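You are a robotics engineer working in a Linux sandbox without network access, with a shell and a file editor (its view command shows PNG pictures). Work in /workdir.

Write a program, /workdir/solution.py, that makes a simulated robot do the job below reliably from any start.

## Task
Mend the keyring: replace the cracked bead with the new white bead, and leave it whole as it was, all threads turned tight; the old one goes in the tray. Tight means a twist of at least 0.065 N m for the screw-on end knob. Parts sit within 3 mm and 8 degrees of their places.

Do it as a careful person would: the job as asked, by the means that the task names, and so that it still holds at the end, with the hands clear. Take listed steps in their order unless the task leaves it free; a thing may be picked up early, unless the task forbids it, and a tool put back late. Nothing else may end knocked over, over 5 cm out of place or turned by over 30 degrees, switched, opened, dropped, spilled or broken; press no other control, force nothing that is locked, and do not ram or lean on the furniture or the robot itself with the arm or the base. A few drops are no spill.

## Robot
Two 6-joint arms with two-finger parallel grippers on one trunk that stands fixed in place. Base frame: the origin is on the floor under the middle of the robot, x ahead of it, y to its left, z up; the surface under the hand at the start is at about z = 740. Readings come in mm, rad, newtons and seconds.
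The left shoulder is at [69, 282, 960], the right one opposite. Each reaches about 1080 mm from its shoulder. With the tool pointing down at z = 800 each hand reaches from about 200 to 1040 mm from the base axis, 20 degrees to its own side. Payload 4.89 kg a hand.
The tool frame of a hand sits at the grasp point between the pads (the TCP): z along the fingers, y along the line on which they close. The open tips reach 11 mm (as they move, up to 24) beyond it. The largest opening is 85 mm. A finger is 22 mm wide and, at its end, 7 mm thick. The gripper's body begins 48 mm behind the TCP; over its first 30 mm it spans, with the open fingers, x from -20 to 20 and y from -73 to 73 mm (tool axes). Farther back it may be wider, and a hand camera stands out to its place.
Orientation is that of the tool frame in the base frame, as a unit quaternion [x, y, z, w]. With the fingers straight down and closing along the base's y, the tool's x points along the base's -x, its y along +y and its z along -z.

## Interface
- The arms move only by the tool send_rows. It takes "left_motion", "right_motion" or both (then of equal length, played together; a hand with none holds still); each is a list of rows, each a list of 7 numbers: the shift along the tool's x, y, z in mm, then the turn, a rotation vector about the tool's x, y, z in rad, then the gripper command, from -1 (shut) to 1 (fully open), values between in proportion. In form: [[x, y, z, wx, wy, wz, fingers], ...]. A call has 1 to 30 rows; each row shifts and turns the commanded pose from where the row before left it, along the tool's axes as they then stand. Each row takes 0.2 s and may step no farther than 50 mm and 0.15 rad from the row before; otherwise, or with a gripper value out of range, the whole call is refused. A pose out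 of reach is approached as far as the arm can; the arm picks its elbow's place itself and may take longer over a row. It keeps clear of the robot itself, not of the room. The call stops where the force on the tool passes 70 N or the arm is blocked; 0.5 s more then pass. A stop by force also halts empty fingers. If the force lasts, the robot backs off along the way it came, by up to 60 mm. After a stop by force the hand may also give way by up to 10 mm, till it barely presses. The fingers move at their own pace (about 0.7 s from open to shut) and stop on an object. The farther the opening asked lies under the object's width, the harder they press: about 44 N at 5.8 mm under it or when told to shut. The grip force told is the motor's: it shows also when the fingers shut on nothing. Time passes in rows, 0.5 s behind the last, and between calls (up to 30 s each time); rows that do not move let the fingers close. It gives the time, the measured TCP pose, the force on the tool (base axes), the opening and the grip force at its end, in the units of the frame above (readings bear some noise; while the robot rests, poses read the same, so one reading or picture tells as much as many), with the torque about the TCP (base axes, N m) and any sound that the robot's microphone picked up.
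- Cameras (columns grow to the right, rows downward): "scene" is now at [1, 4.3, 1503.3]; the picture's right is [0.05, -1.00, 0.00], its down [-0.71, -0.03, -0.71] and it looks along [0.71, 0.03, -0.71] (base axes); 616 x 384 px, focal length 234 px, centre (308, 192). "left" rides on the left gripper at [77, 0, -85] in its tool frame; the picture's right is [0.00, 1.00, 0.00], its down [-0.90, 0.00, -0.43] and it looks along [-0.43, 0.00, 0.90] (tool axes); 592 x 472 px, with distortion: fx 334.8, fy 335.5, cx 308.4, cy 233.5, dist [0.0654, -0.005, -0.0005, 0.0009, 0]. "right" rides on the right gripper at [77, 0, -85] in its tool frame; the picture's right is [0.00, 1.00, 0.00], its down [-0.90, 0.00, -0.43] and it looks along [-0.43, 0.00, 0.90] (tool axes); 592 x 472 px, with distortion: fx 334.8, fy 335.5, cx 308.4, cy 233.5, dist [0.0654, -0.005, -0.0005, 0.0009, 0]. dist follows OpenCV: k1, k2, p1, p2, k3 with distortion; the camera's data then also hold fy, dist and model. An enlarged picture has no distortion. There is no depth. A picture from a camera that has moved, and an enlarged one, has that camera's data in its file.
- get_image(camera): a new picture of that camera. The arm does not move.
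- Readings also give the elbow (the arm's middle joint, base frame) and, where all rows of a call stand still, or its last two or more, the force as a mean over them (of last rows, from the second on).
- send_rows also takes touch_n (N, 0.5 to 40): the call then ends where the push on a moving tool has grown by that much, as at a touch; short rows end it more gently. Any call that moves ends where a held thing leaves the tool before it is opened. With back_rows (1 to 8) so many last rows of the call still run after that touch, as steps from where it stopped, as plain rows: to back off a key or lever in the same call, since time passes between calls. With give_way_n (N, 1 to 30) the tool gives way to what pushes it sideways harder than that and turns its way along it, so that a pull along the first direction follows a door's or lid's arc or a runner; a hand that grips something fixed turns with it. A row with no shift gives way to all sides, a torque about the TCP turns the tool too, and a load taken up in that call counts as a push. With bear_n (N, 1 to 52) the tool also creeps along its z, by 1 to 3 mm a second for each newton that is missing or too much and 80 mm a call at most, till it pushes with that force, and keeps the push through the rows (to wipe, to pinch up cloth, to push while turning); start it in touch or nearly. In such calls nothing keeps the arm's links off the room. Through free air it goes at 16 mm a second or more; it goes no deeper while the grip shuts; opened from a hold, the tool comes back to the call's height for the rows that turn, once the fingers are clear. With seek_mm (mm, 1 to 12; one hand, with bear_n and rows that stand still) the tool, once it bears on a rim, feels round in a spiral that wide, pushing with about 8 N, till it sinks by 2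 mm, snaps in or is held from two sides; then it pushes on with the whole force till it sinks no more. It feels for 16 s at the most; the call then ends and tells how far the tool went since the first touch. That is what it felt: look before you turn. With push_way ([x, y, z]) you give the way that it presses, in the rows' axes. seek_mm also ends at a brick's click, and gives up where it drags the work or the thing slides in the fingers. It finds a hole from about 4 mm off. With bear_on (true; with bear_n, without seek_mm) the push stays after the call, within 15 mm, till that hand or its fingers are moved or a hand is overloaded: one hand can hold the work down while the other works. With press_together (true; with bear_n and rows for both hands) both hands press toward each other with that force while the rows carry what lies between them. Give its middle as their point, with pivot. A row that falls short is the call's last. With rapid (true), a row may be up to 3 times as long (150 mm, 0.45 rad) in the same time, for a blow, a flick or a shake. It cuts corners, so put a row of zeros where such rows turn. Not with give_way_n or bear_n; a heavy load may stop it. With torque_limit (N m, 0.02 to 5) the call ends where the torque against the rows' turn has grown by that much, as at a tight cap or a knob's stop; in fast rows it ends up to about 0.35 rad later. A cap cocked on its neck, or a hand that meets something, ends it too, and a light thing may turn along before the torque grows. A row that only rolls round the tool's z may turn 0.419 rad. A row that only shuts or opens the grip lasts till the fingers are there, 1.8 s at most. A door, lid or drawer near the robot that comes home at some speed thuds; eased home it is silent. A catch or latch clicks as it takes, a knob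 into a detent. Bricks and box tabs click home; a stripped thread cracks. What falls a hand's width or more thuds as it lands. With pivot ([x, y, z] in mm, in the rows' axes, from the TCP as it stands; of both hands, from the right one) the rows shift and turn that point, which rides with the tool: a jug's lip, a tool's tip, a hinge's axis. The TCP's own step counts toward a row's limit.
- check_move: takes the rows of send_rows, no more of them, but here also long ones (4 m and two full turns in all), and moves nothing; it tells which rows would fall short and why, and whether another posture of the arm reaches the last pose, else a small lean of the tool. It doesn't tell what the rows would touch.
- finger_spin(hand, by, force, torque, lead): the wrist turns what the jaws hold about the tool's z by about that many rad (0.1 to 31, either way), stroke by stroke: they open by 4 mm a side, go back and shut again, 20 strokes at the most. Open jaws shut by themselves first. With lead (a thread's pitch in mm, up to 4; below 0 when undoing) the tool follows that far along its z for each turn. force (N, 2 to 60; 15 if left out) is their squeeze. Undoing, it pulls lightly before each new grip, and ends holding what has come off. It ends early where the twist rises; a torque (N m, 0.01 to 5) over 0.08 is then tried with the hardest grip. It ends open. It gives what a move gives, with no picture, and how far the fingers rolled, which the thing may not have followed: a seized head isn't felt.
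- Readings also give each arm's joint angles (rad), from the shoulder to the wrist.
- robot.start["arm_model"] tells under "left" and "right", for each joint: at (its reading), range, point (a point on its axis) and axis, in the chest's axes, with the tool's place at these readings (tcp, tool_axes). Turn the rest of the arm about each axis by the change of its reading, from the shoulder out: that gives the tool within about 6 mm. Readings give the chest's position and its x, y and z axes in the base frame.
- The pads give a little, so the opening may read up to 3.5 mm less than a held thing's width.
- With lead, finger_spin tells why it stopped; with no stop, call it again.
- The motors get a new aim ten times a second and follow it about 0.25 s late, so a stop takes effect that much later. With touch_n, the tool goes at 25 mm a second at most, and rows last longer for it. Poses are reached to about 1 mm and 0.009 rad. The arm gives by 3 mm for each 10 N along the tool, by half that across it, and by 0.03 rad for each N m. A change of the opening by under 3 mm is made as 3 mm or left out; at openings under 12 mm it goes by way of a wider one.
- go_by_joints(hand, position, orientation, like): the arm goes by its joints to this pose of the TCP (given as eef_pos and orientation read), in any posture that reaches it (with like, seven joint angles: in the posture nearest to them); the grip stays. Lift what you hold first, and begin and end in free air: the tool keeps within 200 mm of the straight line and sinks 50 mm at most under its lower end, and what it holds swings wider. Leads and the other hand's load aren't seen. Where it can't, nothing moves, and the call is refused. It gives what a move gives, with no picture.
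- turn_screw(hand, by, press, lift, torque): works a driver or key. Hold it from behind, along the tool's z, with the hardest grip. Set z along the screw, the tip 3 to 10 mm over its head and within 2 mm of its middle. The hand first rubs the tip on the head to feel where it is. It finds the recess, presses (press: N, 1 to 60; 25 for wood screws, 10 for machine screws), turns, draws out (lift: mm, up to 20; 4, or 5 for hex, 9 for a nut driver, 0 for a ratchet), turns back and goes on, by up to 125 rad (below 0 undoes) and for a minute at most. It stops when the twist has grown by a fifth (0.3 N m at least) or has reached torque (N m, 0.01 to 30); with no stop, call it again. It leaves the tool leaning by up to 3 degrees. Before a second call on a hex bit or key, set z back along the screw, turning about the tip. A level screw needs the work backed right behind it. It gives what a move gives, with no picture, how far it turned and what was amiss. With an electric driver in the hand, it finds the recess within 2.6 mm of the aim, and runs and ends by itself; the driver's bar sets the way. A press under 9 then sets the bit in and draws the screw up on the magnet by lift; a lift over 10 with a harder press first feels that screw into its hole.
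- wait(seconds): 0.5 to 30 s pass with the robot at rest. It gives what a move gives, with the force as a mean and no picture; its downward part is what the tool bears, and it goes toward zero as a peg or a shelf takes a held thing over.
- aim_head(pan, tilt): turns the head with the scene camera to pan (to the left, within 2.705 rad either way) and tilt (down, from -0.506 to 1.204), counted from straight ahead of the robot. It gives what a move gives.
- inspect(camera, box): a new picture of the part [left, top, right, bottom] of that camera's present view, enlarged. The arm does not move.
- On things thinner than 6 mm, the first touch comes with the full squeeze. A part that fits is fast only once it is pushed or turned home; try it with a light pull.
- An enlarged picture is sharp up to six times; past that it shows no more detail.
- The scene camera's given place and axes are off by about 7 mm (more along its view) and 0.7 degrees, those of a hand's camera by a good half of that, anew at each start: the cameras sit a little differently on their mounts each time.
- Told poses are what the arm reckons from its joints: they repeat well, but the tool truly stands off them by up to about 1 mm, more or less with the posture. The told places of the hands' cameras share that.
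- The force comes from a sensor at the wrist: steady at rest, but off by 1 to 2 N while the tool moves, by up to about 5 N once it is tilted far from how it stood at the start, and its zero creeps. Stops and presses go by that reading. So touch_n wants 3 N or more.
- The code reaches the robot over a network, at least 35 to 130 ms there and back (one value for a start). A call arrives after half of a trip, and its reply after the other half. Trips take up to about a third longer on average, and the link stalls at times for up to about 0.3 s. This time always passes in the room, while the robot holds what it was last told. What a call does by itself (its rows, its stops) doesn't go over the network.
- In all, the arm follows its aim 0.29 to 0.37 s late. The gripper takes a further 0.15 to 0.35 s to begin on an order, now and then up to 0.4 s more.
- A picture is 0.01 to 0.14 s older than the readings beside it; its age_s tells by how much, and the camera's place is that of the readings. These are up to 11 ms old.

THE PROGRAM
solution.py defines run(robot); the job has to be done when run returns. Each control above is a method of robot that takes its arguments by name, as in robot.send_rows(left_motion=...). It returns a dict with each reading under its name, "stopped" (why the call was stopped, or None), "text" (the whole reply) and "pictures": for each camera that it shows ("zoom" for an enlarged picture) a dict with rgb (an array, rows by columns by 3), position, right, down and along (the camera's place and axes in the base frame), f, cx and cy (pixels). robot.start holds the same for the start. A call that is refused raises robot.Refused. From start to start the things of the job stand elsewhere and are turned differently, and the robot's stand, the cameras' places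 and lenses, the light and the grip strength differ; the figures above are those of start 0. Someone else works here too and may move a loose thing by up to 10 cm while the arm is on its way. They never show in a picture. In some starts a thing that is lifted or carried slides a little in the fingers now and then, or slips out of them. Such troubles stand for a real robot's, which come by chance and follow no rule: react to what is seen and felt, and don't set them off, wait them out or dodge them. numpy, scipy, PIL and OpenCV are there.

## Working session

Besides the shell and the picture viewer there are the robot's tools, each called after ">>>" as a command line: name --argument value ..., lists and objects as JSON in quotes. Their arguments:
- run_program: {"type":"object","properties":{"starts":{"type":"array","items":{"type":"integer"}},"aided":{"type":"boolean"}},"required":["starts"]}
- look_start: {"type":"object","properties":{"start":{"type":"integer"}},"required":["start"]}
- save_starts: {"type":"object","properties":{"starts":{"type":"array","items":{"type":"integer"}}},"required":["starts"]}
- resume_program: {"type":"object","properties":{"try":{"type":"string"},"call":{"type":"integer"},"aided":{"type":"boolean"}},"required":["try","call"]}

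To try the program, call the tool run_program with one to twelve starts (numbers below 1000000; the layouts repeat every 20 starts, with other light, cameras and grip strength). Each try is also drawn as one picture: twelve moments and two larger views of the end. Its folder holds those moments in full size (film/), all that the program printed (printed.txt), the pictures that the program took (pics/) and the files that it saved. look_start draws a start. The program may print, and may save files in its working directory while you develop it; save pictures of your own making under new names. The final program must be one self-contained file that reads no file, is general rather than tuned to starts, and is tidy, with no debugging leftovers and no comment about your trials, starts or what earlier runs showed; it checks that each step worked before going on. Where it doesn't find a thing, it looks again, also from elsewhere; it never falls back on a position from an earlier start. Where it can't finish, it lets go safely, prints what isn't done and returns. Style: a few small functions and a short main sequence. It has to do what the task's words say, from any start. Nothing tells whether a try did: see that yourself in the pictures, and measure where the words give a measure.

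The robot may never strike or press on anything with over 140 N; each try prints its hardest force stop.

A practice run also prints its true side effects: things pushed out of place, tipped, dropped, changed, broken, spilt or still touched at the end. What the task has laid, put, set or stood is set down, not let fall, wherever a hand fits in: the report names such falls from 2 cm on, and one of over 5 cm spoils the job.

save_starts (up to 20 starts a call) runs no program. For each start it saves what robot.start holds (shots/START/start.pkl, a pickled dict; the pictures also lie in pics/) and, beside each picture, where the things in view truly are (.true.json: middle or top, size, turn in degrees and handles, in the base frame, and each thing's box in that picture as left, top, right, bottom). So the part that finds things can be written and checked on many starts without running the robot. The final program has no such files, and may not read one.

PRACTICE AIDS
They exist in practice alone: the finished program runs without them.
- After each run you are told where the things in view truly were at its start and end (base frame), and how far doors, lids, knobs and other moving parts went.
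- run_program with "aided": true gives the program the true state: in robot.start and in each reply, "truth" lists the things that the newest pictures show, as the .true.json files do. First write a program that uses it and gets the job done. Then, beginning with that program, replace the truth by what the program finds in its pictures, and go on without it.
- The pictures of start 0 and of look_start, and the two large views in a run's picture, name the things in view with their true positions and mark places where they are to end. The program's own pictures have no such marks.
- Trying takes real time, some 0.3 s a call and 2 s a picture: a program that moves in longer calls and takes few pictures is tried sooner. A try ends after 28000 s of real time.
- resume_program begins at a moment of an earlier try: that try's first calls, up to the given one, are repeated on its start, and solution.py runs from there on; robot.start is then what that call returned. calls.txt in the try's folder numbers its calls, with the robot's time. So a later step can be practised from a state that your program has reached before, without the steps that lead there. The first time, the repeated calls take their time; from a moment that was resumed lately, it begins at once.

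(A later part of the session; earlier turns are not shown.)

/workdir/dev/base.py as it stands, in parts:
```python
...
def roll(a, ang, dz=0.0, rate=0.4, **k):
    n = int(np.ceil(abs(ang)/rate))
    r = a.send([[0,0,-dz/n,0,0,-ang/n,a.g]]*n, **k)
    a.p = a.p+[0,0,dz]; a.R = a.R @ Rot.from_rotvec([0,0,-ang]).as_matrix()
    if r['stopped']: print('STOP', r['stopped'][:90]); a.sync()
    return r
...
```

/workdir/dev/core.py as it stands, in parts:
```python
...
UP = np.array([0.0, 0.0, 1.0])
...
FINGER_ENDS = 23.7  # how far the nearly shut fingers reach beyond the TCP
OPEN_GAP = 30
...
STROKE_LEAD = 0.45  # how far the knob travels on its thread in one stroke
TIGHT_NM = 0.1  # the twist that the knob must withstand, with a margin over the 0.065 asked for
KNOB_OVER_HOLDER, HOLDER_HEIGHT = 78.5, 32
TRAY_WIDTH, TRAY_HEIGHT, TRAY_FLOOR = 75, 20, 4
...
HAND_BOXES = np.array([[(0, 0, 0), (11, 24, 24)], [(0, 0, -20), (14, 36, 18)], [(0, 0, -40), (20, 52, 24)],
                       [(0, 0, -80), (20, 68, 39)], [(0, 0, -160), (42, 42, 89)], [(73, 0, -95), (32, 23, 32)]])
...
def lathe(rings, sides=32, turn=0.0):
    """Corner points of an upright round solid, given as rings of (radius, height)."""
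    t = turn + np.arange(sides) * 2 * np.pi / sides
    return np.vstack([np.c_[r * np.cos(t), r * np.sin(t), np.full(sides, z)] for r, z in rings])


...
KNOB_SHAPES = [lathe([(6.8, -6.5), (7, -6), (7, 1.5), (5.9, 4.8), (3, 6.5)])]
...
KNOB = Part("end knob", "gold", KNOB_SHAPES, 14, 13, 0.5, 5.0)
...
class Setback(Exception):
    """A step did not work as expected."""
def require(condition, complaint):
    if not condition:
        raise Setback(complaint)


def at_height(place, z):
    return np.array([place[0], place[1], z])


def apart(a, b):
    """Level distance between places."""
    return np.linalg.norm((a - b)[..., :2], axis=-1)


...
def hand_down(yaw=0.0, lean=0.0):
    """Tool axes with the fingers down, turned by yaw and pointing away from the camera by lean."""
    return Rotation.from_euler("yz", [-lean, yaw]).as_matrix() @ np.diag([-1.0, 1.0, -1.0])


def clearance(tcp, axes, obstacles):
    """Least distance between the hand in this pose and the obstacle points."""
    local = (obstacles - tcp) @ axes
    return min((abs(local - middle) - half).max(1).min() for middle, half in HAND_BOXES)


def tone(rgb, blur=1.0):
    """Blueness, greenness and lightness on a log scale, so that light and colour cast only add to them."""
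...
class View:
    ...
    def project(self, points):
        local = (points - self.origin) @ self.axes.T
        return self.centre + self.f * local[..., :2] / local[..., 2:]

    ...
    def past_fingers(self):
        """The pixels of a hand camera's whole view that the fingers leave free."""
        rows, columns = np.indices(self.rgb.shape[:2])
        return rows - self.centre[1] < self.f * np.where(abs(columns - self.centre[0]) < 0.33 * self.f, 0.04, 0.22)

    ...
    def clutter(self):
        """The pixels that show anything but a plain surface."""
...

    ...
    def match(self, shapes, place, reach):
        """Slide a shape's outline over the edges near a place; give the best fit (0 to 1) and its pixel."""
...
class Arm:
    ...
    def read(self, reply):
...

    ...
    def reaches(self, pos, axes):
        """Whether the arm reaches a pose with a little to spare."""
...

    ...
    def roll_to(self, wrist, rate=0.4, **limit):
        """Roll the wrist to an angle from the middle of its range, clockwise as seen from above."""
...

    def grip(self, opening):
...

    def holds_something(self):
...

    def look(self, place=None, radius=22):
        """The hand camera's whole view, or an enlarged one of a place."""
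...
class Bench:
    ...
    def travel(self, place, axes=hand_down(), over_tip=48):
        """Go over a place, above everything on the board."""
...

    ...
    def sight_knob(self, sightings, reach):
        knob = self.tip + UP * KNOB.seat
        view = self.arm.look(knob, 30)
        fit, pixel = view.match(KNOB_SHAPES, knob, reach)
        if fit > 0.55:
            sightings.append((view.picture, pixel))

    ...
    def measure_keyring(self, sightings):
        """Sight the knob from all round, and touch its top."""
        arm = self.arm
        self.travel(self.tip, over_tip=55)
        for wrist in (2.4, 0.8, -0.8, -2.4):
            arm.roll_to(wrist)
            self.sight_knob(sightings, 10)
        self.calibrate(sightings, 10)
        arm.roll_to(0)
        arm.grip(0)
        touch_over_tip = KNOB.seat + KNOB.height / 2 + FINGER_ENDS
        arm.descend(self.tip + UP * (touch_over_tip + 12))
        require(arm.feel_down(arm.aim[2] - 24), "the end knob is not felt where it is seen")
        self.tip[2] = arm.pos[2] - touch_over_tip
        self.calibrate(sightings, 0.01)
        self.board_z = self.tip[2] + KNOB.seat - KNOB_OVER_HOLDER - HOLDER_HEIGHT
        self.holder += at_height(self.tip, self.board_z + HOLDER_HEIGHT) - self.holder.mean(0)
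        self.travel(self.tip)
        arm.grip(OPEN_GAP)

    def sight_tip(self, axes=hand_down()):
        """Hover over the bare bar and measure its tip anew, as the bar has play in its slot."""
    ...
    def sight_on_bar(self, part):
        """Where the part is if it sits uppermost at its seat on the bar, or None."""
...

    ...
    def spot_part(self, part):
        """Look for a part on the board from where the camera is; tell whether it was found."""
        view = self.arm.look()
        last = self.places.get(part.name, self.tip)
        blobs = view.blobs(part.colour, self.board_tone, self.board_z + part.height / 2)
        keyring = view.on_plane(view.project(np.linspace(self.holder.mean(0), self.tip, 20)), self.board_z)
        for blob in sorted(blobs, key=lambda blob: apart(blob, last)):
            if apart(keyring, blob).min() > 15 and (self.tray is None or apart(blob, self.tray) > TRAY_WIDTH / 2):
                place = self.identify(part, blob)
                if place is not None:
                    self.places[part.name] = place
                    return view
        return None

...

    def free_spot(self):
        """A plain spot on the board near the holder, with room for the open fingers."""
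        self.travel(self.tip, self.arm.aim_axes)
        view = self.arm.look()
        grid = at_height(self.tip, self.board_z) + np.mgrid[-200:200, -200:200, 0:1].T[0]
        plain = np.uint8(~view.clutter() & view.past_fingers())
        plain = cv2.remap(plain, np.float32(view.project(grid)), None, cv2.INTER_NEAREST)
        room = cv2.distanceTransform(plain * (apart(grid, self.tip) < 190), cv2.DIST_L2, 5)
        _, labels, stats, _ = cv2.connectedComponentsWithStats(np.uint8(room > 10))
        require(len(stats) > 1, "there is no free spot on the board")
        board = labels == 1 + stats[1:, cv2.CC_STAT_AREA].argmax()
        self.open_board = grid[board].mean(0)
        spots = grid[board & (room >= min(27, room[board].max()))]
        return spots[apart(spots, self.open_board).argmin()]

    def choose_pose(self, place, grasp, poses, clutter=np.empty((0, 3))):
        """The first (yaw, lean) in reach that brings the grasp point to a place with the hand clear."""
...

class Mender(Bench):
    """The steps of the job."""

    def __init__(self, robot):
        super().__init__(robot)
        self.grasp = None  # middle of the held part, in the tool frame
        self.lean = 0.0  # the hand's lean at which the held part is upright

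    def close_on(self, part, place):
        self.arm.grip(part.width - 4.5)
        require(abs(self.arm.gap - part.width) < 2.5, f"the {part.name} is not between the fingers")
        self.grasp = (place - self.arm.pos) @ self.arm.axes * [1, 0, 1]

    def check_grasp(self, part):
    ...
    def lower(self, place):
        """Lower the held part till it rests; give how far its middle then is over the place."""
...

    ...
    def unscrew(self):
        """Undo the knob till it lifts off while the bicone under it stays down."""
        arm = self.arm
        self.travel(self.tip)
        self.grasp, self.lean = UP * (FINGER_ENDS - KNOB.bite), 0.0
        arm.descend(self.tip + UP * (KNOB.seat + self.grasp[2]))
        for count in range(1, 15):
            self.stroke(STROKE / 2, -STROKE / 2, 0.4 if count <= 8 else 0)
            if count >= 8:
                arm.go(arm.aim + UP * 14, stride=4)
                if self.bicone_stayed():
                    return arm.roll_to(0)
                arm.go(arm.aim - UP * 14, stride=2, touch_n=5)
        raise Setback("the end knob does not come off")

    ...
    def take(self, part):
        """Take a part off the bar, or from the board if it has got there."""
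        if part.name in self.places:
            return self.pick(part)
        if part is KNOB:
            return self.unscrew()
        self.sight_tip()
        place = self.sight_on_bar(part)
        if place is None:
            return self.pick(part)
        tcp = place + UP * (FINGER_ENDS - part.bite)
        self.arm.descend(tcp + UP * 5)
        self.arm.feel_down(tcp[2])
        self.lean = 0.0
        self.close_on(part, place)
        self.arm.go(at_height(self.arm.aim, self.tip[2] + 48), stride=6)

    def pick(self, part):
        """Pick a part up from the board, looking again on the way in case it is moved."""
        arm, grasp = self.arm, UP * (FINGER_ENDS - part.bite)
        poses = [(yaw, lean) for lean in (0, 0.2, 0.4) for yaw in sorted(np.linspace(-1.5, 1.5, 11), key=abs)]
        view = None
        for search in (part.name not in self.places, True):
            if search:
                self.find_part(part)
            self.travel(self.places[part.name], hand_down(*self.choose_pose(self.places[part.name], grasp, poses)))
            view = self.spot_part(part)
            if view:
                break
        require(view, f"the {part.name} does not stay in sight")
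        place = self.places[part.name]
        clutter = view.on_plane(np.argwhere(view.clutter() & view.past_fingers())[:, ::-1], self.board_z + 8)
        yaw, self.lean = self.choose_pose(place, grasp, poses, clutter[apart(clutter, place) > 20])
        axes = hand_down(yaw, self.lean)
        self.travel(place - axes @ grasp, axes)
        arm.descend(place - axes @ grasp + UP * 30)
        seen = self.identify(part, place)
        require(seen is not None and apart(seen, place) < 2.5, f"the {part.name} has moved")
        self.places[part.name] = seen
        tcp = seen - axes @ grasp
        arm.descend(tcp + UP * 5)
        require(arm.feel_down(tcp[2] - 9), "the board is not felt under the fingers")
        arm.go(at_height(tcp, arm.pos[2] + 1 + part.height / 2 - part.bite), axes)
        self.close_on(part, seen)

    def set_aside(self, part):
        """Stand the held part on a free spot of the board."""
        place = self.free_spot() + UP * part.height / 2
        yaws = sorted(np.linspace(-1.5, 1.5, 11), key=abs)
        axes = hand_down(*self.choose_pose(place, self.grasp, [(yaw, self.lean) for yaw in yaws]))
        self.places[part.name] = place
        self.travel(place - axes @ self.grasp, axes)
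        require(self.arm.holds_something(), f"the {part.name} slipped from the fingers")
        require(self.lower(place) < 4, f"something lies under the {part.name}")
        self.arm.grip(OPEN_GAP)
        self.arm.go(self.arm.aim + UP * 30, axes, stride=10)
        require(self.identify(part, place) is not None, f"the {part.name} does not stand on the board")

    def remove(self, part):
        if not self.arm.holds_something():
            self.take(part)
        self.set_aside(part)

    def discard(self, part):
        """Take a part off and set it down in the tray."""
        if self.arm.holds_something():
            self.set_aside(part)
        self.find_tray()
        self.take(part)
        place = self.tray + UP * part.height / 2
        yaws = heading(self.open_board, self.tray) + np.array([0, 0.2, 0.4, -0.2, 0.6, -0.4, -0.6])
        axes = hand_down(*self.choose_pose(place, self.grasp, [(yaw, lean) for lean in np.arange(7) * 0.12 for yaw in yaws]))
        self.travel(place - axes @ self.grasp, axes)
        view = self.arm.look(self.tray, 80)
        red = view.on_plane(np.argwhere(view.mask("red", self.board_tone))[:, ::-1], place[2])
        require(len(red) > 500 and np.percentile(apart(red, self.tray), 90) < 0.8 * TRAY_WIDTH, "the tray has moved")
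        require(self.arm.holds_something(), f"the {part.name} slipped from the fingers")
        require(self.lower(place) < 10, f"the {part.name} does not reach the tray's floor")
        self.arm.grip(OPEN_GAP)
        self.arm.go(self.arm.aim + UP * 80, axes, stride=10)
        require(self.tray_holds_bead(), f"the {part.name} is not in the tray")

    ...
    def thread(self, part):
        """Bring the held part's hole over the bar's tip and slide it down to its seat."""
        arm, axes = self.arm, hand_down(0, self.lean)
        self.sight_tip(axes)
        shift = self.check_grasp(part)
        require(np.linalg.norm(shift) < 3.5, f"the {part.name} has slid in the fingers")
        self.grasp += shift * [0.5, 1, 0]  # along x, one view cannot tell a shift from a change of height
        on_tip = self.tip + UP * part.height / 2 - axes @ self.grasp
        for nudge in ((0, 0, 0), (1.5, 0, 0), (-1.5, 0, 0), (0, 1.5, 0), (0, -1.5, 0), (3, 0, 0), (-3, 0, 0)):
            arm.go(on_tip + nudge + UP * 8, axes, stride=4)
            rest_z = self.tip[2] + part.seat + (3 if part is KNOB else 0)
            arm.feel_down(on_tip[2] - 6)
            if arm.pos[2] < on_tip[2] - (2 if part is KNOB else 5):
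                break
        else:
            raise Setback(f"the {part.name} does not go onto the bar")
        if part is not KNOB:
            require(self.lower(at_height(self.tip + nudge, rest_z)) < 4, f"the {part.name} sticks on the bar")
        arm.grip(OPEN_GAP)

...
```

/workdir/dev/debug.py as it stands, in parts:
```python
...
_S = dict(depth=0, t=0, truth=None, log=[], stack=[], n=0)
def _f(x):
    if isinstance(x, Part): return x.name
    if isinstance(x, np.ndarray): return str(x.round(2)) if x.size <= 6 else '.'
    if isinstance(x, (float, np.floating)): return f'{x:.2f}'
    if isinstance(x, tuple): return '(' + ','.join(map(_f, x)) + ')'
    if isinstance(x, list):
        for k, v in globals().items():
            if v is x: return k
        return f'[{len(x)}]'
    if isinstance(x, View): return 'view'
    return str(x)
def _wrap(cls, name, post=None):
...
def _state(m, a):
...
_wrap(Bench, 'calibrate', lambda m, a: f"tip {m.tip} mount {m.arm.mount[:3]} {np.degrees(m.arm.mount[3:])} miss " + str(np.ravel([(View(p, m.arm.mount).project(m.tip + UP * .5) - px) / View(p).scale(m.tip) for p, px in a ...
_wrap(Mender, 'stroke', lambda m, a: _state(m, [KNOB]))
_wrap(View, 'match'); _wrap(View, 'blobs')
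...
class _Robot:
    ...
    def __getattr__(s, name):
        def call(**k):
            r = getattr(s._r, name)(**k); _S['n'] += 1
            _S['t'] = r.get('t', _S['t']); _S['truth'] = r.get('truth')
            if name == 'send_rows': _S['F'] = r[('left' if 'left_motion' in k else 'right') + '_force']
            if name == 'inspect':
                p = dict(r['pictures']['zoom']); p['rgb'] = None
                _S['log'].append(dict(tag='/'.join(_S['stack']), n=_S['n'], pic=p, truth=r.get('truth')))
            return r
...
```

View /workdir/runs/011_start3/film.png

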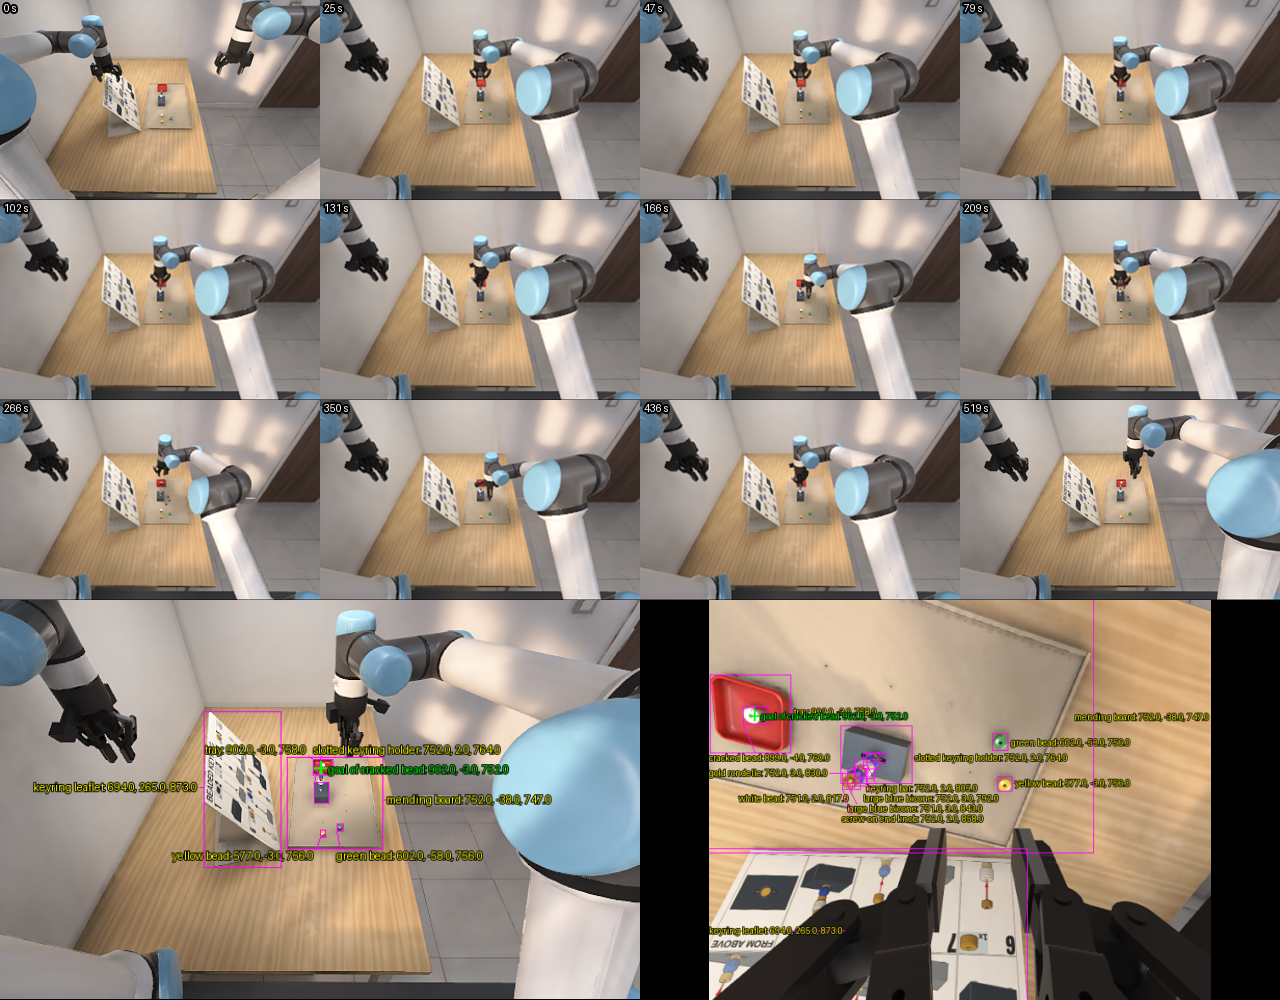

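```bash
cd /workdir && cp dev/core.py dev/core_v1.py && python - <<'EOF'
import re
s=open('dev/core.py').read()
def rep(a,b):
    global s
    assert s.count(a)==1,(s.count(a),a)
    s=s.replace(a,b)
rep('''        knob = self.tip + UP * KNOB.seat
        view = self.arm.look(knob, 30)
        fit, pixel = view.match(KNOB_SHAPES, knob, reach)
''','''        """Add the knob's pixel to the sightings; several sizes are tried, as its distance is still unsure."""
        knob = self.tip + UP * KNOB.seat
        view = self.arm.look(knob, 30)
        fit, pixel = view.match([KNOB_SHAPES[0] * size for size in np.linspace(0.88, 1.16, 15)], knob, reach)
''')
rep('''        self.travel(self.tip, over_tip=55)
        for wrist in (2.4, 0.8, -0.8, -2.4):
            arm.roll_to(wrist)
            self.sight_knob(sightings, 10)
''','''        self.travel(self.tip, over_tip=55)
        for wrist in (2.4, 0.8, -0.8, -2.4):
            arm.roll_to(wrist)
            self.sight_knob(sightings, 10)
        require(len(sightings) >= 6, "the end knob is not seen from all sides")
''')
rep('''        for blob in sorted(blobs, key=lambda blob: apart(blob, last)):
            if apart(keyring, blob).min() > 15 and (self.tray is None or apart(blob, self.tray) > TRAY_WIDTH / 2):
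''','''        others = np.vstack([keyring, *(place for name, place in self.places.items() if name != part.name)])
        for blob in sorted(blobs, key=lambda blob: apart(blob, last)):
            if apart(others, blob).min() > 12 and (self.tray is None or apart(blob, self.tray) > TRAY_WIDTH / 2):
''')
a=s.index('    def free_spot(self):'); b=s.index('class Mender')
s=s[:a]+'''    def room_for_hand(self, tcp, axes, clutter=np.empty((0, 3))):
        """Least distance from the hand in this pose to the holder, the keyring and any clutter."""
        rim = np.linspace(self.holder, np.roll(self.holder, 1, 0), 20).reshape(-1, 3)
        keyring = self.tip + lathe([(10, -depth) for depth in range(0, 80, 8)], 8)
        local = (np.r_[rim, keyring, clutter] - tcp) @ axes
        return min((abs(local - middle) - half).max(1).min() for middle, half in HAND_BOXES)

    def free_spot(self, axes):
        """A plain spot on the board that is in reach and has room for the open hand."""
        self.travel(self.tip, axes)
        view = self.arm.look()
        grid = at_height(self.tip, self.board_z) + np.mgrid[-200:200, -200:200, 0:1].T[0]
        plain = np.uint8(~view.clutter() & view.past_fingers())
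        plain = cv2.remap(plain, np.float32(view.project(grid)), None, cv2.INTER_NEAREST)
        for place in self.places.values():
            plain[apart(grid, place) < 24] = 0
        room = cv2.distanceTransform(plain * (apart(grid, self.tip) < 190), cv2.DIST_L2, 5)
        _, labels, stats, _ = cv2.connectedComponentsWithStats(np.uint8(room > 10))
        require(len(stats) > 1, "the board is not in sight")
        board = labels == 1 + stats[1:, cv2.CC_STAT_AREA].argmax()
        self.open_board = grid[board].mean(0)
        room *= board & (apart(grid, self.arm.base) < apart(self.tip, self.arm.base))
        for least in (27, 22, 17):
            for spot in sorted(grid[room > least][::7], key=lambda spot: apart(spot, self.open_board)):
                if self.room_for_hand(spot - axes[:, 2] * FINGER_ENDS, axes) > 12:
                    return spot
        raise Setback("there is no free spot on the board")

    def choose_axes(self, place, grasp, choices, clutter=np.empty((0, 3))):
        """The first tool axes in reach that bring the grasp point to a place with the hand clear."""
        for axes in sorted(choices, key=lambda axes: -min(self.room_for_hand(place - axes @ grasp, axes, clutter), 3)):
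            if self.arm.reaches(at_height(place - axes @ grasp, self.tip[2] + 48), axes):
                return axes
        raise Setback("the place is out of reach")


'''+s[b:]
rep('''def clearance(tcp, axes, obstacles):
    """Least distance between the hand in this pose and the obstacle points."""
    local = (obstacles - tcp) @ axes
    return min((abs(local - middle) - half).max(1).min() for middle, half in HAND_BOXES)


''','')
rep('''        self.lean = 0.0  # the hand's lean at which the held part is upright

    def close_on(self, part, place):
        self.arm.grip(part.width - 4.5)
        require(abs(self.arm.gap - part.width) < 2.5, f"the {part.name} is not between the fingers")
        self.grasp = (place - self.arm.pos) @ self.arm.axes * [1, 0, 1]
''','''        self.upright = None  # the tool axes at which the held part stands as it stood

    def close_on(self, part, place, axes):
        self.arm.grip(part.width + 4)
        self.arm.grip(part.width - 4.5)
        self.grasp, self.upright = (place - self.arm.pos) @ self.arm.axes * [1, 0, 1], axes
        require(abs(self.arm.gap - part.width) < 2.5, f"the {part.name} is not between the fingers")
''')
rep("self.grasp, self.lean = UP * (FINGER_ENDS - KNOB.bite), 0.0","self.grasp, self.upright = UP * (FINGER_ENDS - KNOB.bite), hand_down()")
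rep('''        if part.name in self.places:
            return self.pick(part)
        if part is KNOB:
            return self.unscrew()
        self.sight_tip()
        place = self.sight_on_bar(part)
        if place is None:
            return self.pick(part)
''','''        self.arm.grip(OPEN_GAP)
        if part is not KNOB:
            self.sight_tip()
        place = self.sight_on_bar(part)
        if place is None:
            return self.pick(part)
        if part is KNOB:
            return self.unscrew()
''')
rep('''        self.lean = 0.0
        self.close_on(part, place)
''','''        self.close_on(part, place, hand_down())
''')
rep('''        poses = [(yaw, lean) for lean in (0, 0.2, 0.4) for yaw in sorted(np.linspace(-1.5, 1.5, 11), key=abs)]
''','''        choices = [hand_down(yaw, lean) for lean in (0, 0.2, 0.4) for yaw in sorted(np.arange(-5, 6) * 0.3, key=abs)]
        arm.grip(OPEN_GAP)
''')
rep("hand_down(*self.choose_pose(self.places[part.name], grasp, poses)))","self.choose_axes(self.places[part.name], grasp, choices))")
rep('''        yaw, self.lean = self.choose_pose(place, grasp, poses, clutter[apart(clutter, place) > 20])
        axes = hand_down(yaw, self.lean)
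''','''        axes = self.choose_axes(place, grasp, choices, clutter[apart(clutter, place) > 20])
''')
rep('''arm.pos[2] + 1 + part.height / 2 - part.bite), axes)
        self.close_on(part, seen)''','''arm.pos[2] + part.height / 2 - part.bite), axes)
        self.close_on(part, seen, axes)''')
rep('''        place = self.free_spot() + UP * part.height / 2
        yaws = sorted(np.linspace(-1.5, 1.5, 11), key=abs)
        axes = hand_down(*self.choose_pose(place, self.grasp, [(yaw, self.lean) for yaw in yaws]))
        self.places[part.name] = place
''','''        axes = self.upright
        place = self.places[part.name] = self.free_spot(axes) + UP * part.height / 2
''')
rep('''        axes = hand_down(*self.choose_pose(place, self.grasp, [(yaw, lean) for lean in np.arange(7) * 0.12 for yaw in yaws]))
''','''        choices = [hand_down(yaw, lean) for lean in np.arange(7) * 0.12 for yaw in yaws]
        axes = self.choose_axes(place, self.grasp, choices)
''')
rep("arm, axes = self.arm, hand_down(0, self.lean)","arm, axes = self.arm, self.upright")
rep('''        if self.arm.holds_something():
            self.set_aside(part)
        self.pick(part)
        self.thread(part)
        require(self.sight_on_bar(part) is not None, f"the {part.name} is not at its seat")
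''','''        """Fetch a part from the board and put it on the bar."""
        if self.arm.holds_something():
            self.set_aside(part)
        if self.sight_on_bar(part) is None:
            self.pick(part)
            self.thread(part)
            require(self.sight_on_bar(part) is not None, f"the {part.name} is not at its seat")
        del self.places[part.name]
''')
rep("TIGHT_NM = 0.1 ","TIGHT_NM = 0.11 ")
open('dev/core.py','w').write(s)
d=open('dev/debug.py').read()
d=d.replace("""_S['F'] = r[('left' if 'left_motion' in k else 'right') + '_force']""","""_S['F'], _S['M'] = [r[('left' if 'left_motion' in k else 'right') + w] for w in ('_force', '_torque')]
            if name == 'send_rows' and ('sound' in r['text'].lower() or 'heard' in r['text'].lower() or (r['stopped'] and 'asked' not in r['stopped'])): print('The call', _S['n'], r['stopped'], [l for l in r['text'].splitlines() if 'sound' in l.lower() or 'heard' in l.lower()])""")
d=d.replace("""_wrap(Mender, 'stroke', lambda m, a: _state(m, [KNOB]))""","""_wrap(Mender, 'stroke', lambda m, a: f"M {_S['M']} " + _state(m, [KNOB]))
_wrap(Arm, 'grip', lambda s, a: f"gap {s.gap} F {_S['F']} M {_S['M']}")""")
d=d.replace("""if x.size <= 6 else '.'""","""if x.size <= 6 else f'<{np.arctan2(-x[0, 1], x[1, 1]):.2f},{np.arccos(min(1, -x[2, 2])):.2f}>' if x.shape == (3, 3) else '.'""")
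open('dev/debug.py','w').write(d)
EOF
cat dev/core.py dev/debug.py > solution.py && python -c "import solution" && grep -n "lean" dev/core.py
```

```text
81:def hand_down(yaw=0.0, lean=0.0):
82:    """Tool axes with the fingers down, turned by yaw and pointing away from the camera by lean."""
83:    return Rotation.from_euler("yz", [-lean, yaw]).as_matrix() @ np.diag([-1.0, 1.0, -1.0])
574:        choices = [hand_down(yaw, lean) for lean in (0, 0.2, 0.4) for yaw in sorted(np.arange(-5, 6) * 0.3, key=abs)]
623:        choices = [hand_down(yaw, lean) for lean in np.arange(7) * 0.12 for yaw in yaws]
```

>>> run_program --starts '[6,12,13,14,15,16,17,18,19,26]' --aided true

```text
start 6: the program ran to its end; ended at 596 s after 436 calls; force stops 0; side effects: none; picture: runs/012_start6/film.png
truly, at the start (base frame, mm): keyring bar middle [852.0, 52.0, 805.0], turned 0.0 degrees; large blue bicone middle [852.0, 52.0, 792.0], turned 0.0 degrees; gold rondelle middle [852.0, 52.0, 805.0], turned 0.0 degrees; white bead middle [743.0, -26.0, 756.0], turned -47.0 degrees; gold rondelle middle [852.0, 52.0, 830.0], turned 0.0 degrees; large blue bicone middle [852.0, 52.0, 843.0], turned 0.0 degrees; screw-on end knob middle [852.0, 52.0, 858.0], turned 0.0 degrees; cracked bead middle [852.0, 52.0, 817.0], turned 0.0 degrees; tray top [1002.0, 47.0, 752.0], turned 0.0 degrees; yellow bead middle [677.0, 47.0, 756.0], turned 0.0 degrees; green bead middle [702.0, -8.0, 756.0], turned 0.0 degrees
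truly, at the end (base frame, mm): keyring bar middle [851.0, 52.0, 805.0], turned -1.0 degrees; large blue bicone middle [851.0, 53.0, 792.0], turned -1.0 degrees; gold rondelle middle [851.0, 53.0, 805.0], turned -1.0 degrees; white bead middle [851.0, 52.0, 817.0], turned -50.0 degrees; gold rondelle middle [851.0, 52.0, 830.0], turned 20.0 degrees; large blue bicone middle [851.0, 53.0, 843.0], turned 1.0 degrees; screw-on end knob middle [851.0, 52.0, 858.0], turned 165.0 degrees; cracked bead middle [1004.0, 49.0, 760.0], turned 18.0 degrees; tray top [1002.0, 47.0, 752.0], turned 0.0 degrees; yellow bead middle [677.0, 47.0, 756.0], turned 0.0 degrees; slotted keyring holder middle [852.0, 52.0, 764.0], turned 0.0 degrees; green bead middle [702.0, -8.0, 756.0], turned 0.0 degrees; keyring leaflet middle [892.0, 288.0, 873.0], turned 5.0 degrees; mending board middle [852.0, 12.0, 747.0], turned 0.0 degrees; tray middle [1002.0, 47.0, 758.0], turned 0.0 degrees
Trying again: the rondelle has moved.
The keyring is mended and the cracked bead is in the tray.

start 12: the program ran to its end; ended at 552 s after 341 calls; force stops 0; side effects: none; picture: runs/012_start12/film.png
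truly, at the start (base frame, mm): keyring bar middle [752.0, 2.0, 805.0], turned 0.0 degrees; white bead middle [555.0, -40.0, 756.0], turned 86.0 degrees; tray top [902.0, -3.0, 752.0], turned 0.0 degrees; keyring leaflet middle [824.0, 248.0, 873.0], turned 8.0 degrees; yellow bead middle [577.0, -3.0, 756.0], turned 0.0 degrees; slotted keyring holder middle [752.0, 2.0, 764.0], turned 0.0 degrees; green bead middle [602.0, -58.0, 756.0], turned 0.0 degrees; mending board middle [752.0, -38.0, 747.0], turned 0.0 degrees
truly, at the end (base frame, mm): keyring bar middle [751.0, 2.0, 805.0], turned -2.0 degrees; large blue bicone middle [751.0, 2.0, 792.0], turned -1.0 degrees; gold rondelle middle [751.0, 2.0, 805.0], turned -1.0 degrees; white bead middle [751.0, 2.0, 817.0], turned 82.0 degrees; gold rondelle middle [751.0, 2.0, 830.0], turned -1.0 degrees; large blue bicone middle [751.0, 2.0, 843.0], turned -1.0 degrees; screw-on end knob middle [751.0, 2.0, 858.0], turned 147.0 degrees; cracked bead middle [898.0, -5.0, 760.0], turned 39.0 degrees; tray top [902.0, -3.0, 752.0], turned 0.0 degrees; green bead middle [602.0, -58.0, 756.0], turned 0.0 degrees; yellow bead middle [577.0, -3.0, 756.0], turned 0.0 degrees; slotted keyring holder middle [752.0, 2.0, 764.0], turned 0.0 degrees; mending board middle [752.0, -38.0, 747.0], turned 0.0 degrees; tray middle [902.0, -3.0, 758.0], turned 0.0 degrees; keyring leaflet middle [824.0, 248.0, 873.0], turned 8.0 degrees
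The keyring is mended and the cracked bead is in the tray.

start 13: the program ran to its end; ended at 572 s after 345 calls; force stops 0; side effects: none; picture: runs/012_start13/film.png
truly, at the start (base frame, mm): keyring bar middle [752.0, 2.0, 805.0], turned 0.0 degrees; large blue bicone middle [752.0, 2.0, 792.0], turned 0.0 degrees; gold rondelle middle [752.0, 2.0, 805.0], turned 0.0 degrees; white bead middle [644.0, -22.0, 756.0], turned -143.0 degrees; gold rondelle middle [752.0, 2.0, 830.0], turned 0.0 degrees; large blue bicone middle [752.0, 2.0, 843.0], turned 0.0 degrees; screw-on end knob middle [752.0, 2.0, 858.0], turned 0.0 degrees; cracked bead middle [752.0, 2.0, 817.0], turned 0.0 degrees; tray top [902.0, -3.0, 752.0], turned 0.0 degrees; keyring leaflet middle [795.0, 235.0, 873.0], turned 1.0 degrees; yellow bead middle [577.0, -3.0, 756.0], turned 0.0 degrees; green bead middle [602.0, -58.0, 756.0], turned 0.0 degrees; slotted keyring holder middle [752.0, 2.0, 764.0], turned 0.0 degrees; mending board middle [752.0, -38.0, 747.0], turned 0.0 degrees
truly, at the end (base frame, mm): keyring bar middle [752.0, 2.0, 805.0], turned 1.0 degrees; large blue bicone middle [752.0, 2.0, 792.0], turned 1.0 degrees; gold rondelle middle [752.0, 2.0, 805.0], turned 0.0 degrees; white bead middle [752.0, 2.0, 817.0], turned -144.0 degrees; gold rondelle middle [752.0, 2.0, 830.0], turned 0.0 degrees; large blue bicone middle [752.0, 2.0, 843.0], turned 25.0 degrees; screw-on end knob middle [752.0, 2.0, 858.0], turned 119.0 degrees; cracked bead middle [900.0, -4.0, 760.0], turned 15.0 degrees; tray top [902.0, -3.0, 752.0], turned 0.0 degrees; green bead middle [602.0, -58.0, 756.0], turned 0.0 degrees; yellow bead middle [577.0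, -3.0, 756.0], turned 0.0 degrees; slotted keyring holder middle [752.0, 2.0, 764.0], turned 0.0 degrees; mending board middle [752.0, -38.0, 747.0], turned 0.0 degrees; tray middle [902.0, -3.0, 758.0], turned 0.0 degrees; keyring leaflet middle [795.0, 235.0, 873.0], turned 1.0 degrees
The keyring is mended and the cracked bead is in the tray.

start 14: the program ran to its end; ended at 542 s after 354 calls; force stops 0; side effects: none; picture: runs/012_start14/film.png
truly, at the start (base frame, mm): keyring bar middle [802.0, 52.0, 805.0], turned 0.0 degrees; large blue bicone middle [802.0, 52.0, 792.0], turned 0.0 degrees; gold rondelle middle [802.0, 52.0, 805.0], turned 0.0 degrees; white bead middle [706.0, -21.0, 756.0], turned 123.0 degrees; gold rondelle middle [802.0, 52.0, 830.0], turned 0.0 degrees; large blue bicone middle [802.0, 52.0, 843.0], turned 0.0 degrees; screw-on end knob middle [802.0, 52.0, 858.0], turned 0.0 degrees; cracked bead middle [802.0, 52.0, 817.0], turned 0.0 degrees; tray top [952.0, 47.0, 752.0], turned 0.0 degrees; keyring leaflet middle [759.0, 306.0, 873.0], turned -4.0 degrees; green bead middle [652.0, -8.0, 756.0], turned 0.0 degrees; yellow bead middle [627.0, 47.0, 756.0], turned 0.0 degrees; slotted keyring holder middle [802.0, 52.0, 764.0], turned 0.0 degrees
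truly, at the end (base frame, mm): keyring bar middle [801.0, 52.0, 805.0], turned 1.0 degrees; large blue bicone middle [801.0, 52.0, 792.0], turned 1.0 degrees; gold rondelle middle [801.0, 52.0, 805.0], turned 1.0 degrees; white bead middle [801.0, 52.0, 817.0], turned 120.0 degrees; gold rondelle middle [801.0, 52.0, 830.0], turned 1.0 degrees; large blue bicone middle [801.0, 52.0, 843.0], turned 2.0 degrees; screw-on end knob middle [801.0, 52.0, 858.0], turned 125.0 degrees; cracked bead middle [956.0, 49.0, 760.0], turned 38.0 degrees; tray top [952.0, 47.0, 752.0], turned 0.0 degrees; green bead middle [652.0, -8.0, 756.0], turned 0.0 degrees; yellow bead middle [627.0, 47.0, 756.0], turned 0.0 degrees; slotted keyring holder middle [802.0, 52.0, 764.0], turned 0.0 degrees; mending board middle [802.0, 12.0, 747.0], turned 0.0 degrees; keyring leaflet middle [759.0, 306.0, 873.0], turned -4.0 degrees; tray middle [952.0, 47.0, 758.0], turned 0.0 degrees
The keyring is mended and the cracked bead is in the tray.

start 15: the program ran to its end; ended at 409 s after 320 calls; force stops 0; side effects: none; picture: runs/012_start15/film.png
truly, at the start (base frame, mm): keyring bar middle [752.0, 2.0, 805.0], turned 0.0 degrees; large blue bicone middle [752.0, 2.0, 792.0], turned 0.0 degrees; gold rondelle middle [752.0, 2.0, 805.0], turned 0.0 degrees; white bead middle [627.0, -3.0, 756.0], turned 0.0 degrees; gold rondelle middle [752.0, 2.0, 830.0], turned 0.0 degrees; large blue bicone middle [752.0, 2.0, 843.0], turned 0.0 degrees; screw-on end knob middle [752.0, 2.0, 858.0], turned 0.0 degrees; cracked bead middle [752.0, 2.0, 817.0], turned 0.0 degrees; tray top [902.0, -3.0, 752.0], turned 0.0 degrees; keyring leaflet middle [735.0,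 266.0, 873.0], turned -3.0 degrees; yellow bead middle [577.0, -3.0, 756.0], turned 0.0 degrees; green bead middle [602.0, -58.0, 756.0], turned 0.0 degrees; slotted keyring holder middle [752.0, 2.0, 764.0], turned 0.0 degrees; mending board middle [752.0, -38.0, 747.0], turned 0.0 degrees
truly, at the end (base frame, mm): keyring bar middle [751.0, 2.0, 805.0], turned 1.0 degrees; large blue bicone middle [751.0, 2.0, 792.0], turned 1.0 degrees; gold rondelle middle [751.0, 1.0, 805.0], turned 1.0 degrees; white bead middle [627.0, -3.0, 756.0], turned 0.0 degrees; gold rondelle middle [767.0, -123.0, 752.0], turned 2.0 degrees; large blue bicone middle [680.0, -56.0, 757.0], turned 2.0 degrees; screw-on end knob middle [724.0, -95.0, 755.0], turned -140.0 degrees; cracked bead middle [901.0, -4.0, 760.0], turned 40.0 degrees; tray top [902.0, -3.0, 752.0], turned 0.0 degrees; green bead middle [602.0, -58.0, 756.0], turned 0.0 degrees; yellow bead middle [577.0, -3.0, 756.0], turned 0.0 degrees; slotted keyring holder middle [752.0, 2.0, 764.0], turned 0.0 degrees; mending board middle [752.0, -38.0, 747.0], turned 0.0 degrees; tray middle [902.0, -3.0, 758.0], turned 0.0 degrees; keyring leaflet middle [735.0, 266.0, 873.0], turned -3.0 degrees
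Trying again: the cracked bead is not in the tray.
Trying again: the cracked bead is not in sight.
Trying again: the cracked bead is not in sight.
Trying again: the cracked bead is not in sight.
The keyring is not mended: the cracked bead is not in sight.

start 16: the program ran to its end; ended at 593 s after 353 calls; force stops 0; side effects: none; picture: runs/012_start16/film.png
truly, at the start (base frame, mm): keyring bar middle [752.0, 2.0, 805.0], turned 0.0 degrees; large blue bicone middle [752.0, 2.0, 792.0], turned 0.0 degrees; gold rondelle middle [752.0, 2.0, 805.0], turned 0.0 degrees; white bead middle [610.0, -93.0, 756.0], turned 5.0 degrees; gold rondelle middle [752.0, 2.0, 830.0], turned 0.0 degrees; large blue bicone middle [752.0, 2.0, 843.0], turned 0.0 degrees; screw-on end knob middle [752.0, 2.0, 858.0], turned 0.0 degrees; cracked bead middle [752.0, 2.0, 817.0], turned 0.0 degrees; tray top [902.0, -3.0, 752.0], turned 0.0 degrees; keyring leaflet middle [754.0, 250.0, 873.0], turned -1.0 degrees; yellow bead middle [577.0, -3.0, 756.0], turned 0.0 degrees
truly, at the end (base frame, mm): keyring bar middle [752.0, 2.0, 805.0], turned 2.0 degrees; large blue bicone middle [752.0, 3.0, 792.0], turned 1.0 degrees; gold rondelle middle [752.0, 3.0, 805.0], turned 1.0 degrees; white bead middle [752.0, 3.0, 817.0], turned 5.0 degrees; gold rondelle middle [752.0, 3.0, 830.0], turned -4.0 degrees; large blue bicone middle [752.0, 2.0, 843.0], turned 1.0 degrees; screw-on end knob middle [752.0, 2.0, 858.0], turned 117.0 degrees; cracked bead middle [899.0, -4.0, 760.0], turned 38.0 degrees; tray top [902.0, -3.0, 752.0], turned 0.0 degrees; green bead middle [602.0, -58.0, 756.0], turned 0.0 degrees; yellow bead middle [577.0, -3.0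, 756.0], turned 0.0 degrees; slotted keyring holder middle [752.0, 2.0, 764.0], turned 0.0 degrees; mending board middle [752.0, -38.0, 747.0], turned 0.0 degrees; tray middle [902.0, -3.0, 758.0], turned 0.0 degrees; keyring leaflet middle [754.0, 250.0, 873.0], turned -1.0 degrees
Trying again: the rondelle has moved.
The keyring is mended and the cracked bead is in the tray.

start 17: the program ran to its end; ended at 548 s after 341 calls; force stops 0; side effects: none; picture: runs/012_start17/film.png
truly, at the start (base frame, mm): keyring bar middle [752.0, 2.0, 805.0], turned 0.0 degrees; large blue bicone middle [752.0, 2.0, 792.0], turned 0.0 degrees; gold rondelle middle [752.0, 2.0, 805.0], turned 0.0 degrees; white bead middle [658.0, -51.0, 756.0], turned -106.0 degrees; gold rondelle middle [752.0, 2.0, 830.0], turned 0.0 degrees; large blue bicone middle [752.0, 2.0, 843.0], turned 0.0 degrees; cracked bead middle [752.0, 2.0, 817.0], turned 0.0 degrees; tray top [902.0, -3.0, 752.0], turned 0.0 degrees; keyring leaflet middle [742.0, 269.0, 873.0], turned -5.0 degrees; green bead middle [602.0, -58.0, 756.0], turned 0.0 degrees; slotted keyring holder middle [752.0, 2.0, 764.0], turned 0.0 degrees; yellow bead middle [577.0, -3.0, 756.0], turned 0.0 degrees
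truly, at the end (base frame, mm): keyring bar middle [751.0, 2.0, 805.0], turned 1.0 degrees; large blue bicone middle [751.0, 2.0, 792.0], turned 1.0 degrees; gold rondelle middle [751.0, 2.0, 805.0], turned 1.0 degrees; white bead middle [751.0, 3.0, 817.0], turned -107.0 degrees; gold rondelle middle [751.0, 2.0, 830.0], turned 1.0 degrees; large blue bicone middle [751.0, 2.0, 843.0], turned 0.0 degrees; screw-on end knob middle [751.0, 2.0, 858.0], turned 120.0 degrees; cracked bead middle [900.0, -5.0, 760.0], turned 37.0 degrees; tray top [902.0, -3.0, 752.0], turned 0.0 degrees; green bead middle [602.0, -58.0, 756.0], turned 0.0 degrees; yellow bead middle [577.0, -3.0, 756.0], turned 0.0 degrees; slotted keyring holder middle [752.0, 2.0, 764.0], turned 0.0 degrees; mending board middle [752.0, -38.0, 747.0], turned 0.0 degrees; tray middle [902.0, -3.0, 758.0], turned 0.0 degrees; keyring leaflet middle [742.0, 269.0, 873.0], turned -5.0 degrees
The keyring is mended and the cracked bead is in the tray.

start 18: the program ran to its end; ended at 543 s after 342 calls; force stops 0; side effects: none; picture: runs/012_start18/film.png
truly, at the start (base frame, mm): keyring bar middle [752.0, 2.0, 805.0], turned 0.0 degrees; large blue bicone middle [752.0, 2.0, 792.0], turned 0.0 degrees; gold rondelle middle [752.0, 2.0, 805.0], turned 0.0 degrees; white bead middle [640.0, -68.0, 756.0], turned -85.0 degrees; gold rondelle middle [752.0, 2.0, 830.0], turned 0.0 degrees; large blue bicone middle [752.0, 2.0, 843.0], turned 0.0 degrees; screw-on end knob middle [752.0, 2.0, 858.0], turned 0.0 degrees; cracked bead middle [752.0, 2.0, 817.0], turned 0.0 degrees; tray top [902.0, -3.0, 752.0], turned 0.0 degrees; keyring leaflet middle [659.0, 248.0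, 873.0], turned -8.0 degrees; green bead middle [602.0, -58.0, 756.0], turned 0.0 degrees; yellow bead middle [577.0, -3.0, 756.0], turned 0.0 degrees; mending board middle [752.0, -38.0, 747.0], turned 0.0 degrees; slotted keyring holder middle [752.0, 2.0, 764.0], turned 0.0 degrees
truly, at the end (base frame, mm): keyring bar middle [752.0, 2.0, 805.0], turned -1.0 degrees; large blue bicone middle [752.0, 2.0, 792.0], turned -2.0 degrees; gold rondelle middle [752.0, 2.0, 805.0], turned -2.0 degrees; white bead middle [751.0, 2.0, 817.0], turned -88.0 degrees; gold rondelle middle [751.0, 2.0, 830.0], turned -1.0 degrees; large blue bicone middle [752.0, 3.0, 843.0], turned -2.0 degrees; screw-on end knob middle [752.0, 2.0, 858.0], turned 137.0 degrees; cracked bead middle [899.0, -3.0, 760.0], turned 39.0 degrees; tray top [902.0, -3.0, 752.0], turned 0.0 degrees; green bead middle [602.0, -58.0, 756.0], turned 0.0 degrees; yellow bead middle [577.0, -3.0, 756.0], turned 0.0 degrees; slotted keyring holder middle [752.0, 2.0, 764.0], turned 0.0 degrees; mending board middle [752.0, -38.0, 747.0], turned 0.0 degrees; keyring leaflet middle [659.0, 248.0, 873.0], turned -8.0 degrees; tray middle [902.0, -3.0, 758.0], turned 0.0 degrees
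The keyring is mended and the cracked bead is in the tray.

start 19: the program ran to its end; ended at 553 s after 340 calls; force stops 0; side effects: none; picture: runs/012_start19/film.png
truly, at the start (base frame, mm): keyring bar middle [752.0, 2.0, 805.0], turned 0.0 degrees; large blue bicone middle [752.0, 2.0, 792.0], turned 0.0 degrees; gold rondelle middle [752.0, 2.0, 805.0], turned 0.0 degrees; white bead middle [627.0, -3.0, 756.0], turned 0.0 degrees; gold rondelle middle [752.0, 2.0, 830.0], turned 0.0 degrees; large blue bicone middle [752.0, 2.0, 843.0], turned 0.0 degrees; screw-on end knob middle [752.0, 2.0, 858.0], turned 0.0 degrees; cracked bead middle [752.0, 2.0, 817.0], turned 0.0 degrees; tray top [902.0, -3.0, 752.0], turned 0.0 degrees; keyring leaflet middle [824.0, 246.0, 873.0], turned -6.0 degrees; green bead middle [602.0, -58.0, 756.0], turned 0.0 degrees; yellow bead middle [577.0, -3.0, 756.0], turned 0.0 degrees; mending board middle [752.0, -38.0, 747.0], turned 0.0 degrees; slotted keyring holder middle [752.0, 2.0, 764.0], turned 0.0 degrees
truly, at the end (base frame, mm): keyring bar middle [752.0, 2.0, 805.0], turned -1.0 degrees; large blue bicone middle [752.0, 2.0, 792.0], turned -1.0 degrees; gold rondelle middle [752.0, 2.0, 805.0], turned -1.0 degrees; white bead middle [751.0, 2.0, 817.0], turned -3.0 degrees; gold rondelle middle [751.0, 2.0, 830.0], turned 32.0 degrees; large blue bicone middle [751.0, 2.0, 843.0], turned -1.0 degrees; screw-on end knob middle [752.0, 2.0, 858.0], turned 129.0 degrees; cracked bead middle [900.0, -5.0, 760.0], turned 28.0 degrees; tray top [902.0, -3.0, 752.0], turned 0.0 degrees; green bead middle [602.0, -58.0, 756.0], turned 0.0 degrees; yellow bead middle [577.0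, -3.0, 756.0], turned 0.0 degrees; slotted keyring holder middle [752.0, 2.0, 764.0], turned 0.0 degrees; mending board middle [752.0, -38.0, 747.0], turned 0.0 degrees; tray middle [902.0, -3.0, 758.0], turned 0.0 degrees; keyring leaflet middle [824.0, 246.0, 873.0], turned -6.0 degrees
The keyring is mended and the cracked bead is in the tray.

start 26: the program ran to its end; ended at 606 s after 381 calls; force stops 0; side effects: none; picture: runs/012_start26/film.png
truly, at the start (base frame, mm): keyring bar middle [852.0, 52.0, 805.0], turned 0.0 degrees; large blue bicone middle [852.0, 52.0, 792.0], turned 0.0 degrees; gold rondelle middle [852.0, 52.0, 805.0], turned 0.0 degrees; white bead middle [743.0, -26.0, 756.0], turned -47.0 degrees; gold rondelle middle [852.0, 52.0, 830.0], turned 0.0 degrees; large blue bicone middle [852.0, 52.0, 843.0], turned 0.0 degrees; screw-on end knob middle [852.0, 52.0, 858.0], turned 0.0 degrees; cracked bead middle [852.0, 52.0, 817.0], turned 0.0 degrees; tray top [1002.0, 47.0, 752.0], turned 0.0 degrees; yellow bead middle [677.0, 47.0, 756.0], turned 0.0 degrees
truly, at the end (base frame, mm): keyring bar middle [853.0, 52.0, 805.0], turned 1.0 degrees; large blue bicone middle [853.0, 52.0, 792.0], turned 1.0 degrees; gold rondelle middle [853.0, 51.0, 805.0], turned 1.0 degrees; white bead middle [853.0, 52.0, 817.0], turned -48.0 degrees; gold rondelle middle [853.0, 52.0, 830.0], turned 0.0 degrees; large blue bicone middle [853.0, 52.0, 843.0], turned 1.0 degrees; screw-on end knob middle [853.0, 52.0, 858.0], turned 164.0 degrees; cracked bead middle [1001.0, 51.0, 760.0], turned 38.0 degrees; tray top [1002.0, 47.0, 752.0], turned 0.0 degrees; yellow bead middle [677.0, 47.0, 756.0], turned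 0.0 degrees; slotted keyring holder middle [852.0, 52.0, 764.0], turned 0.0 degrees; green bead middle [702.0, -8.0, 756.0], turned 0.0 degrees; keyring leaflet middle [892.0, 288.0, 873.0], turned 5.0 degrees; mending board middle [852.0, 12.0, 747.0], turned 0.0 degrees; tray middle [1002.0, 47.0, 758.0], turned 0.0 degrees
The keyring is mended and the cracked bead is in the tray.
```

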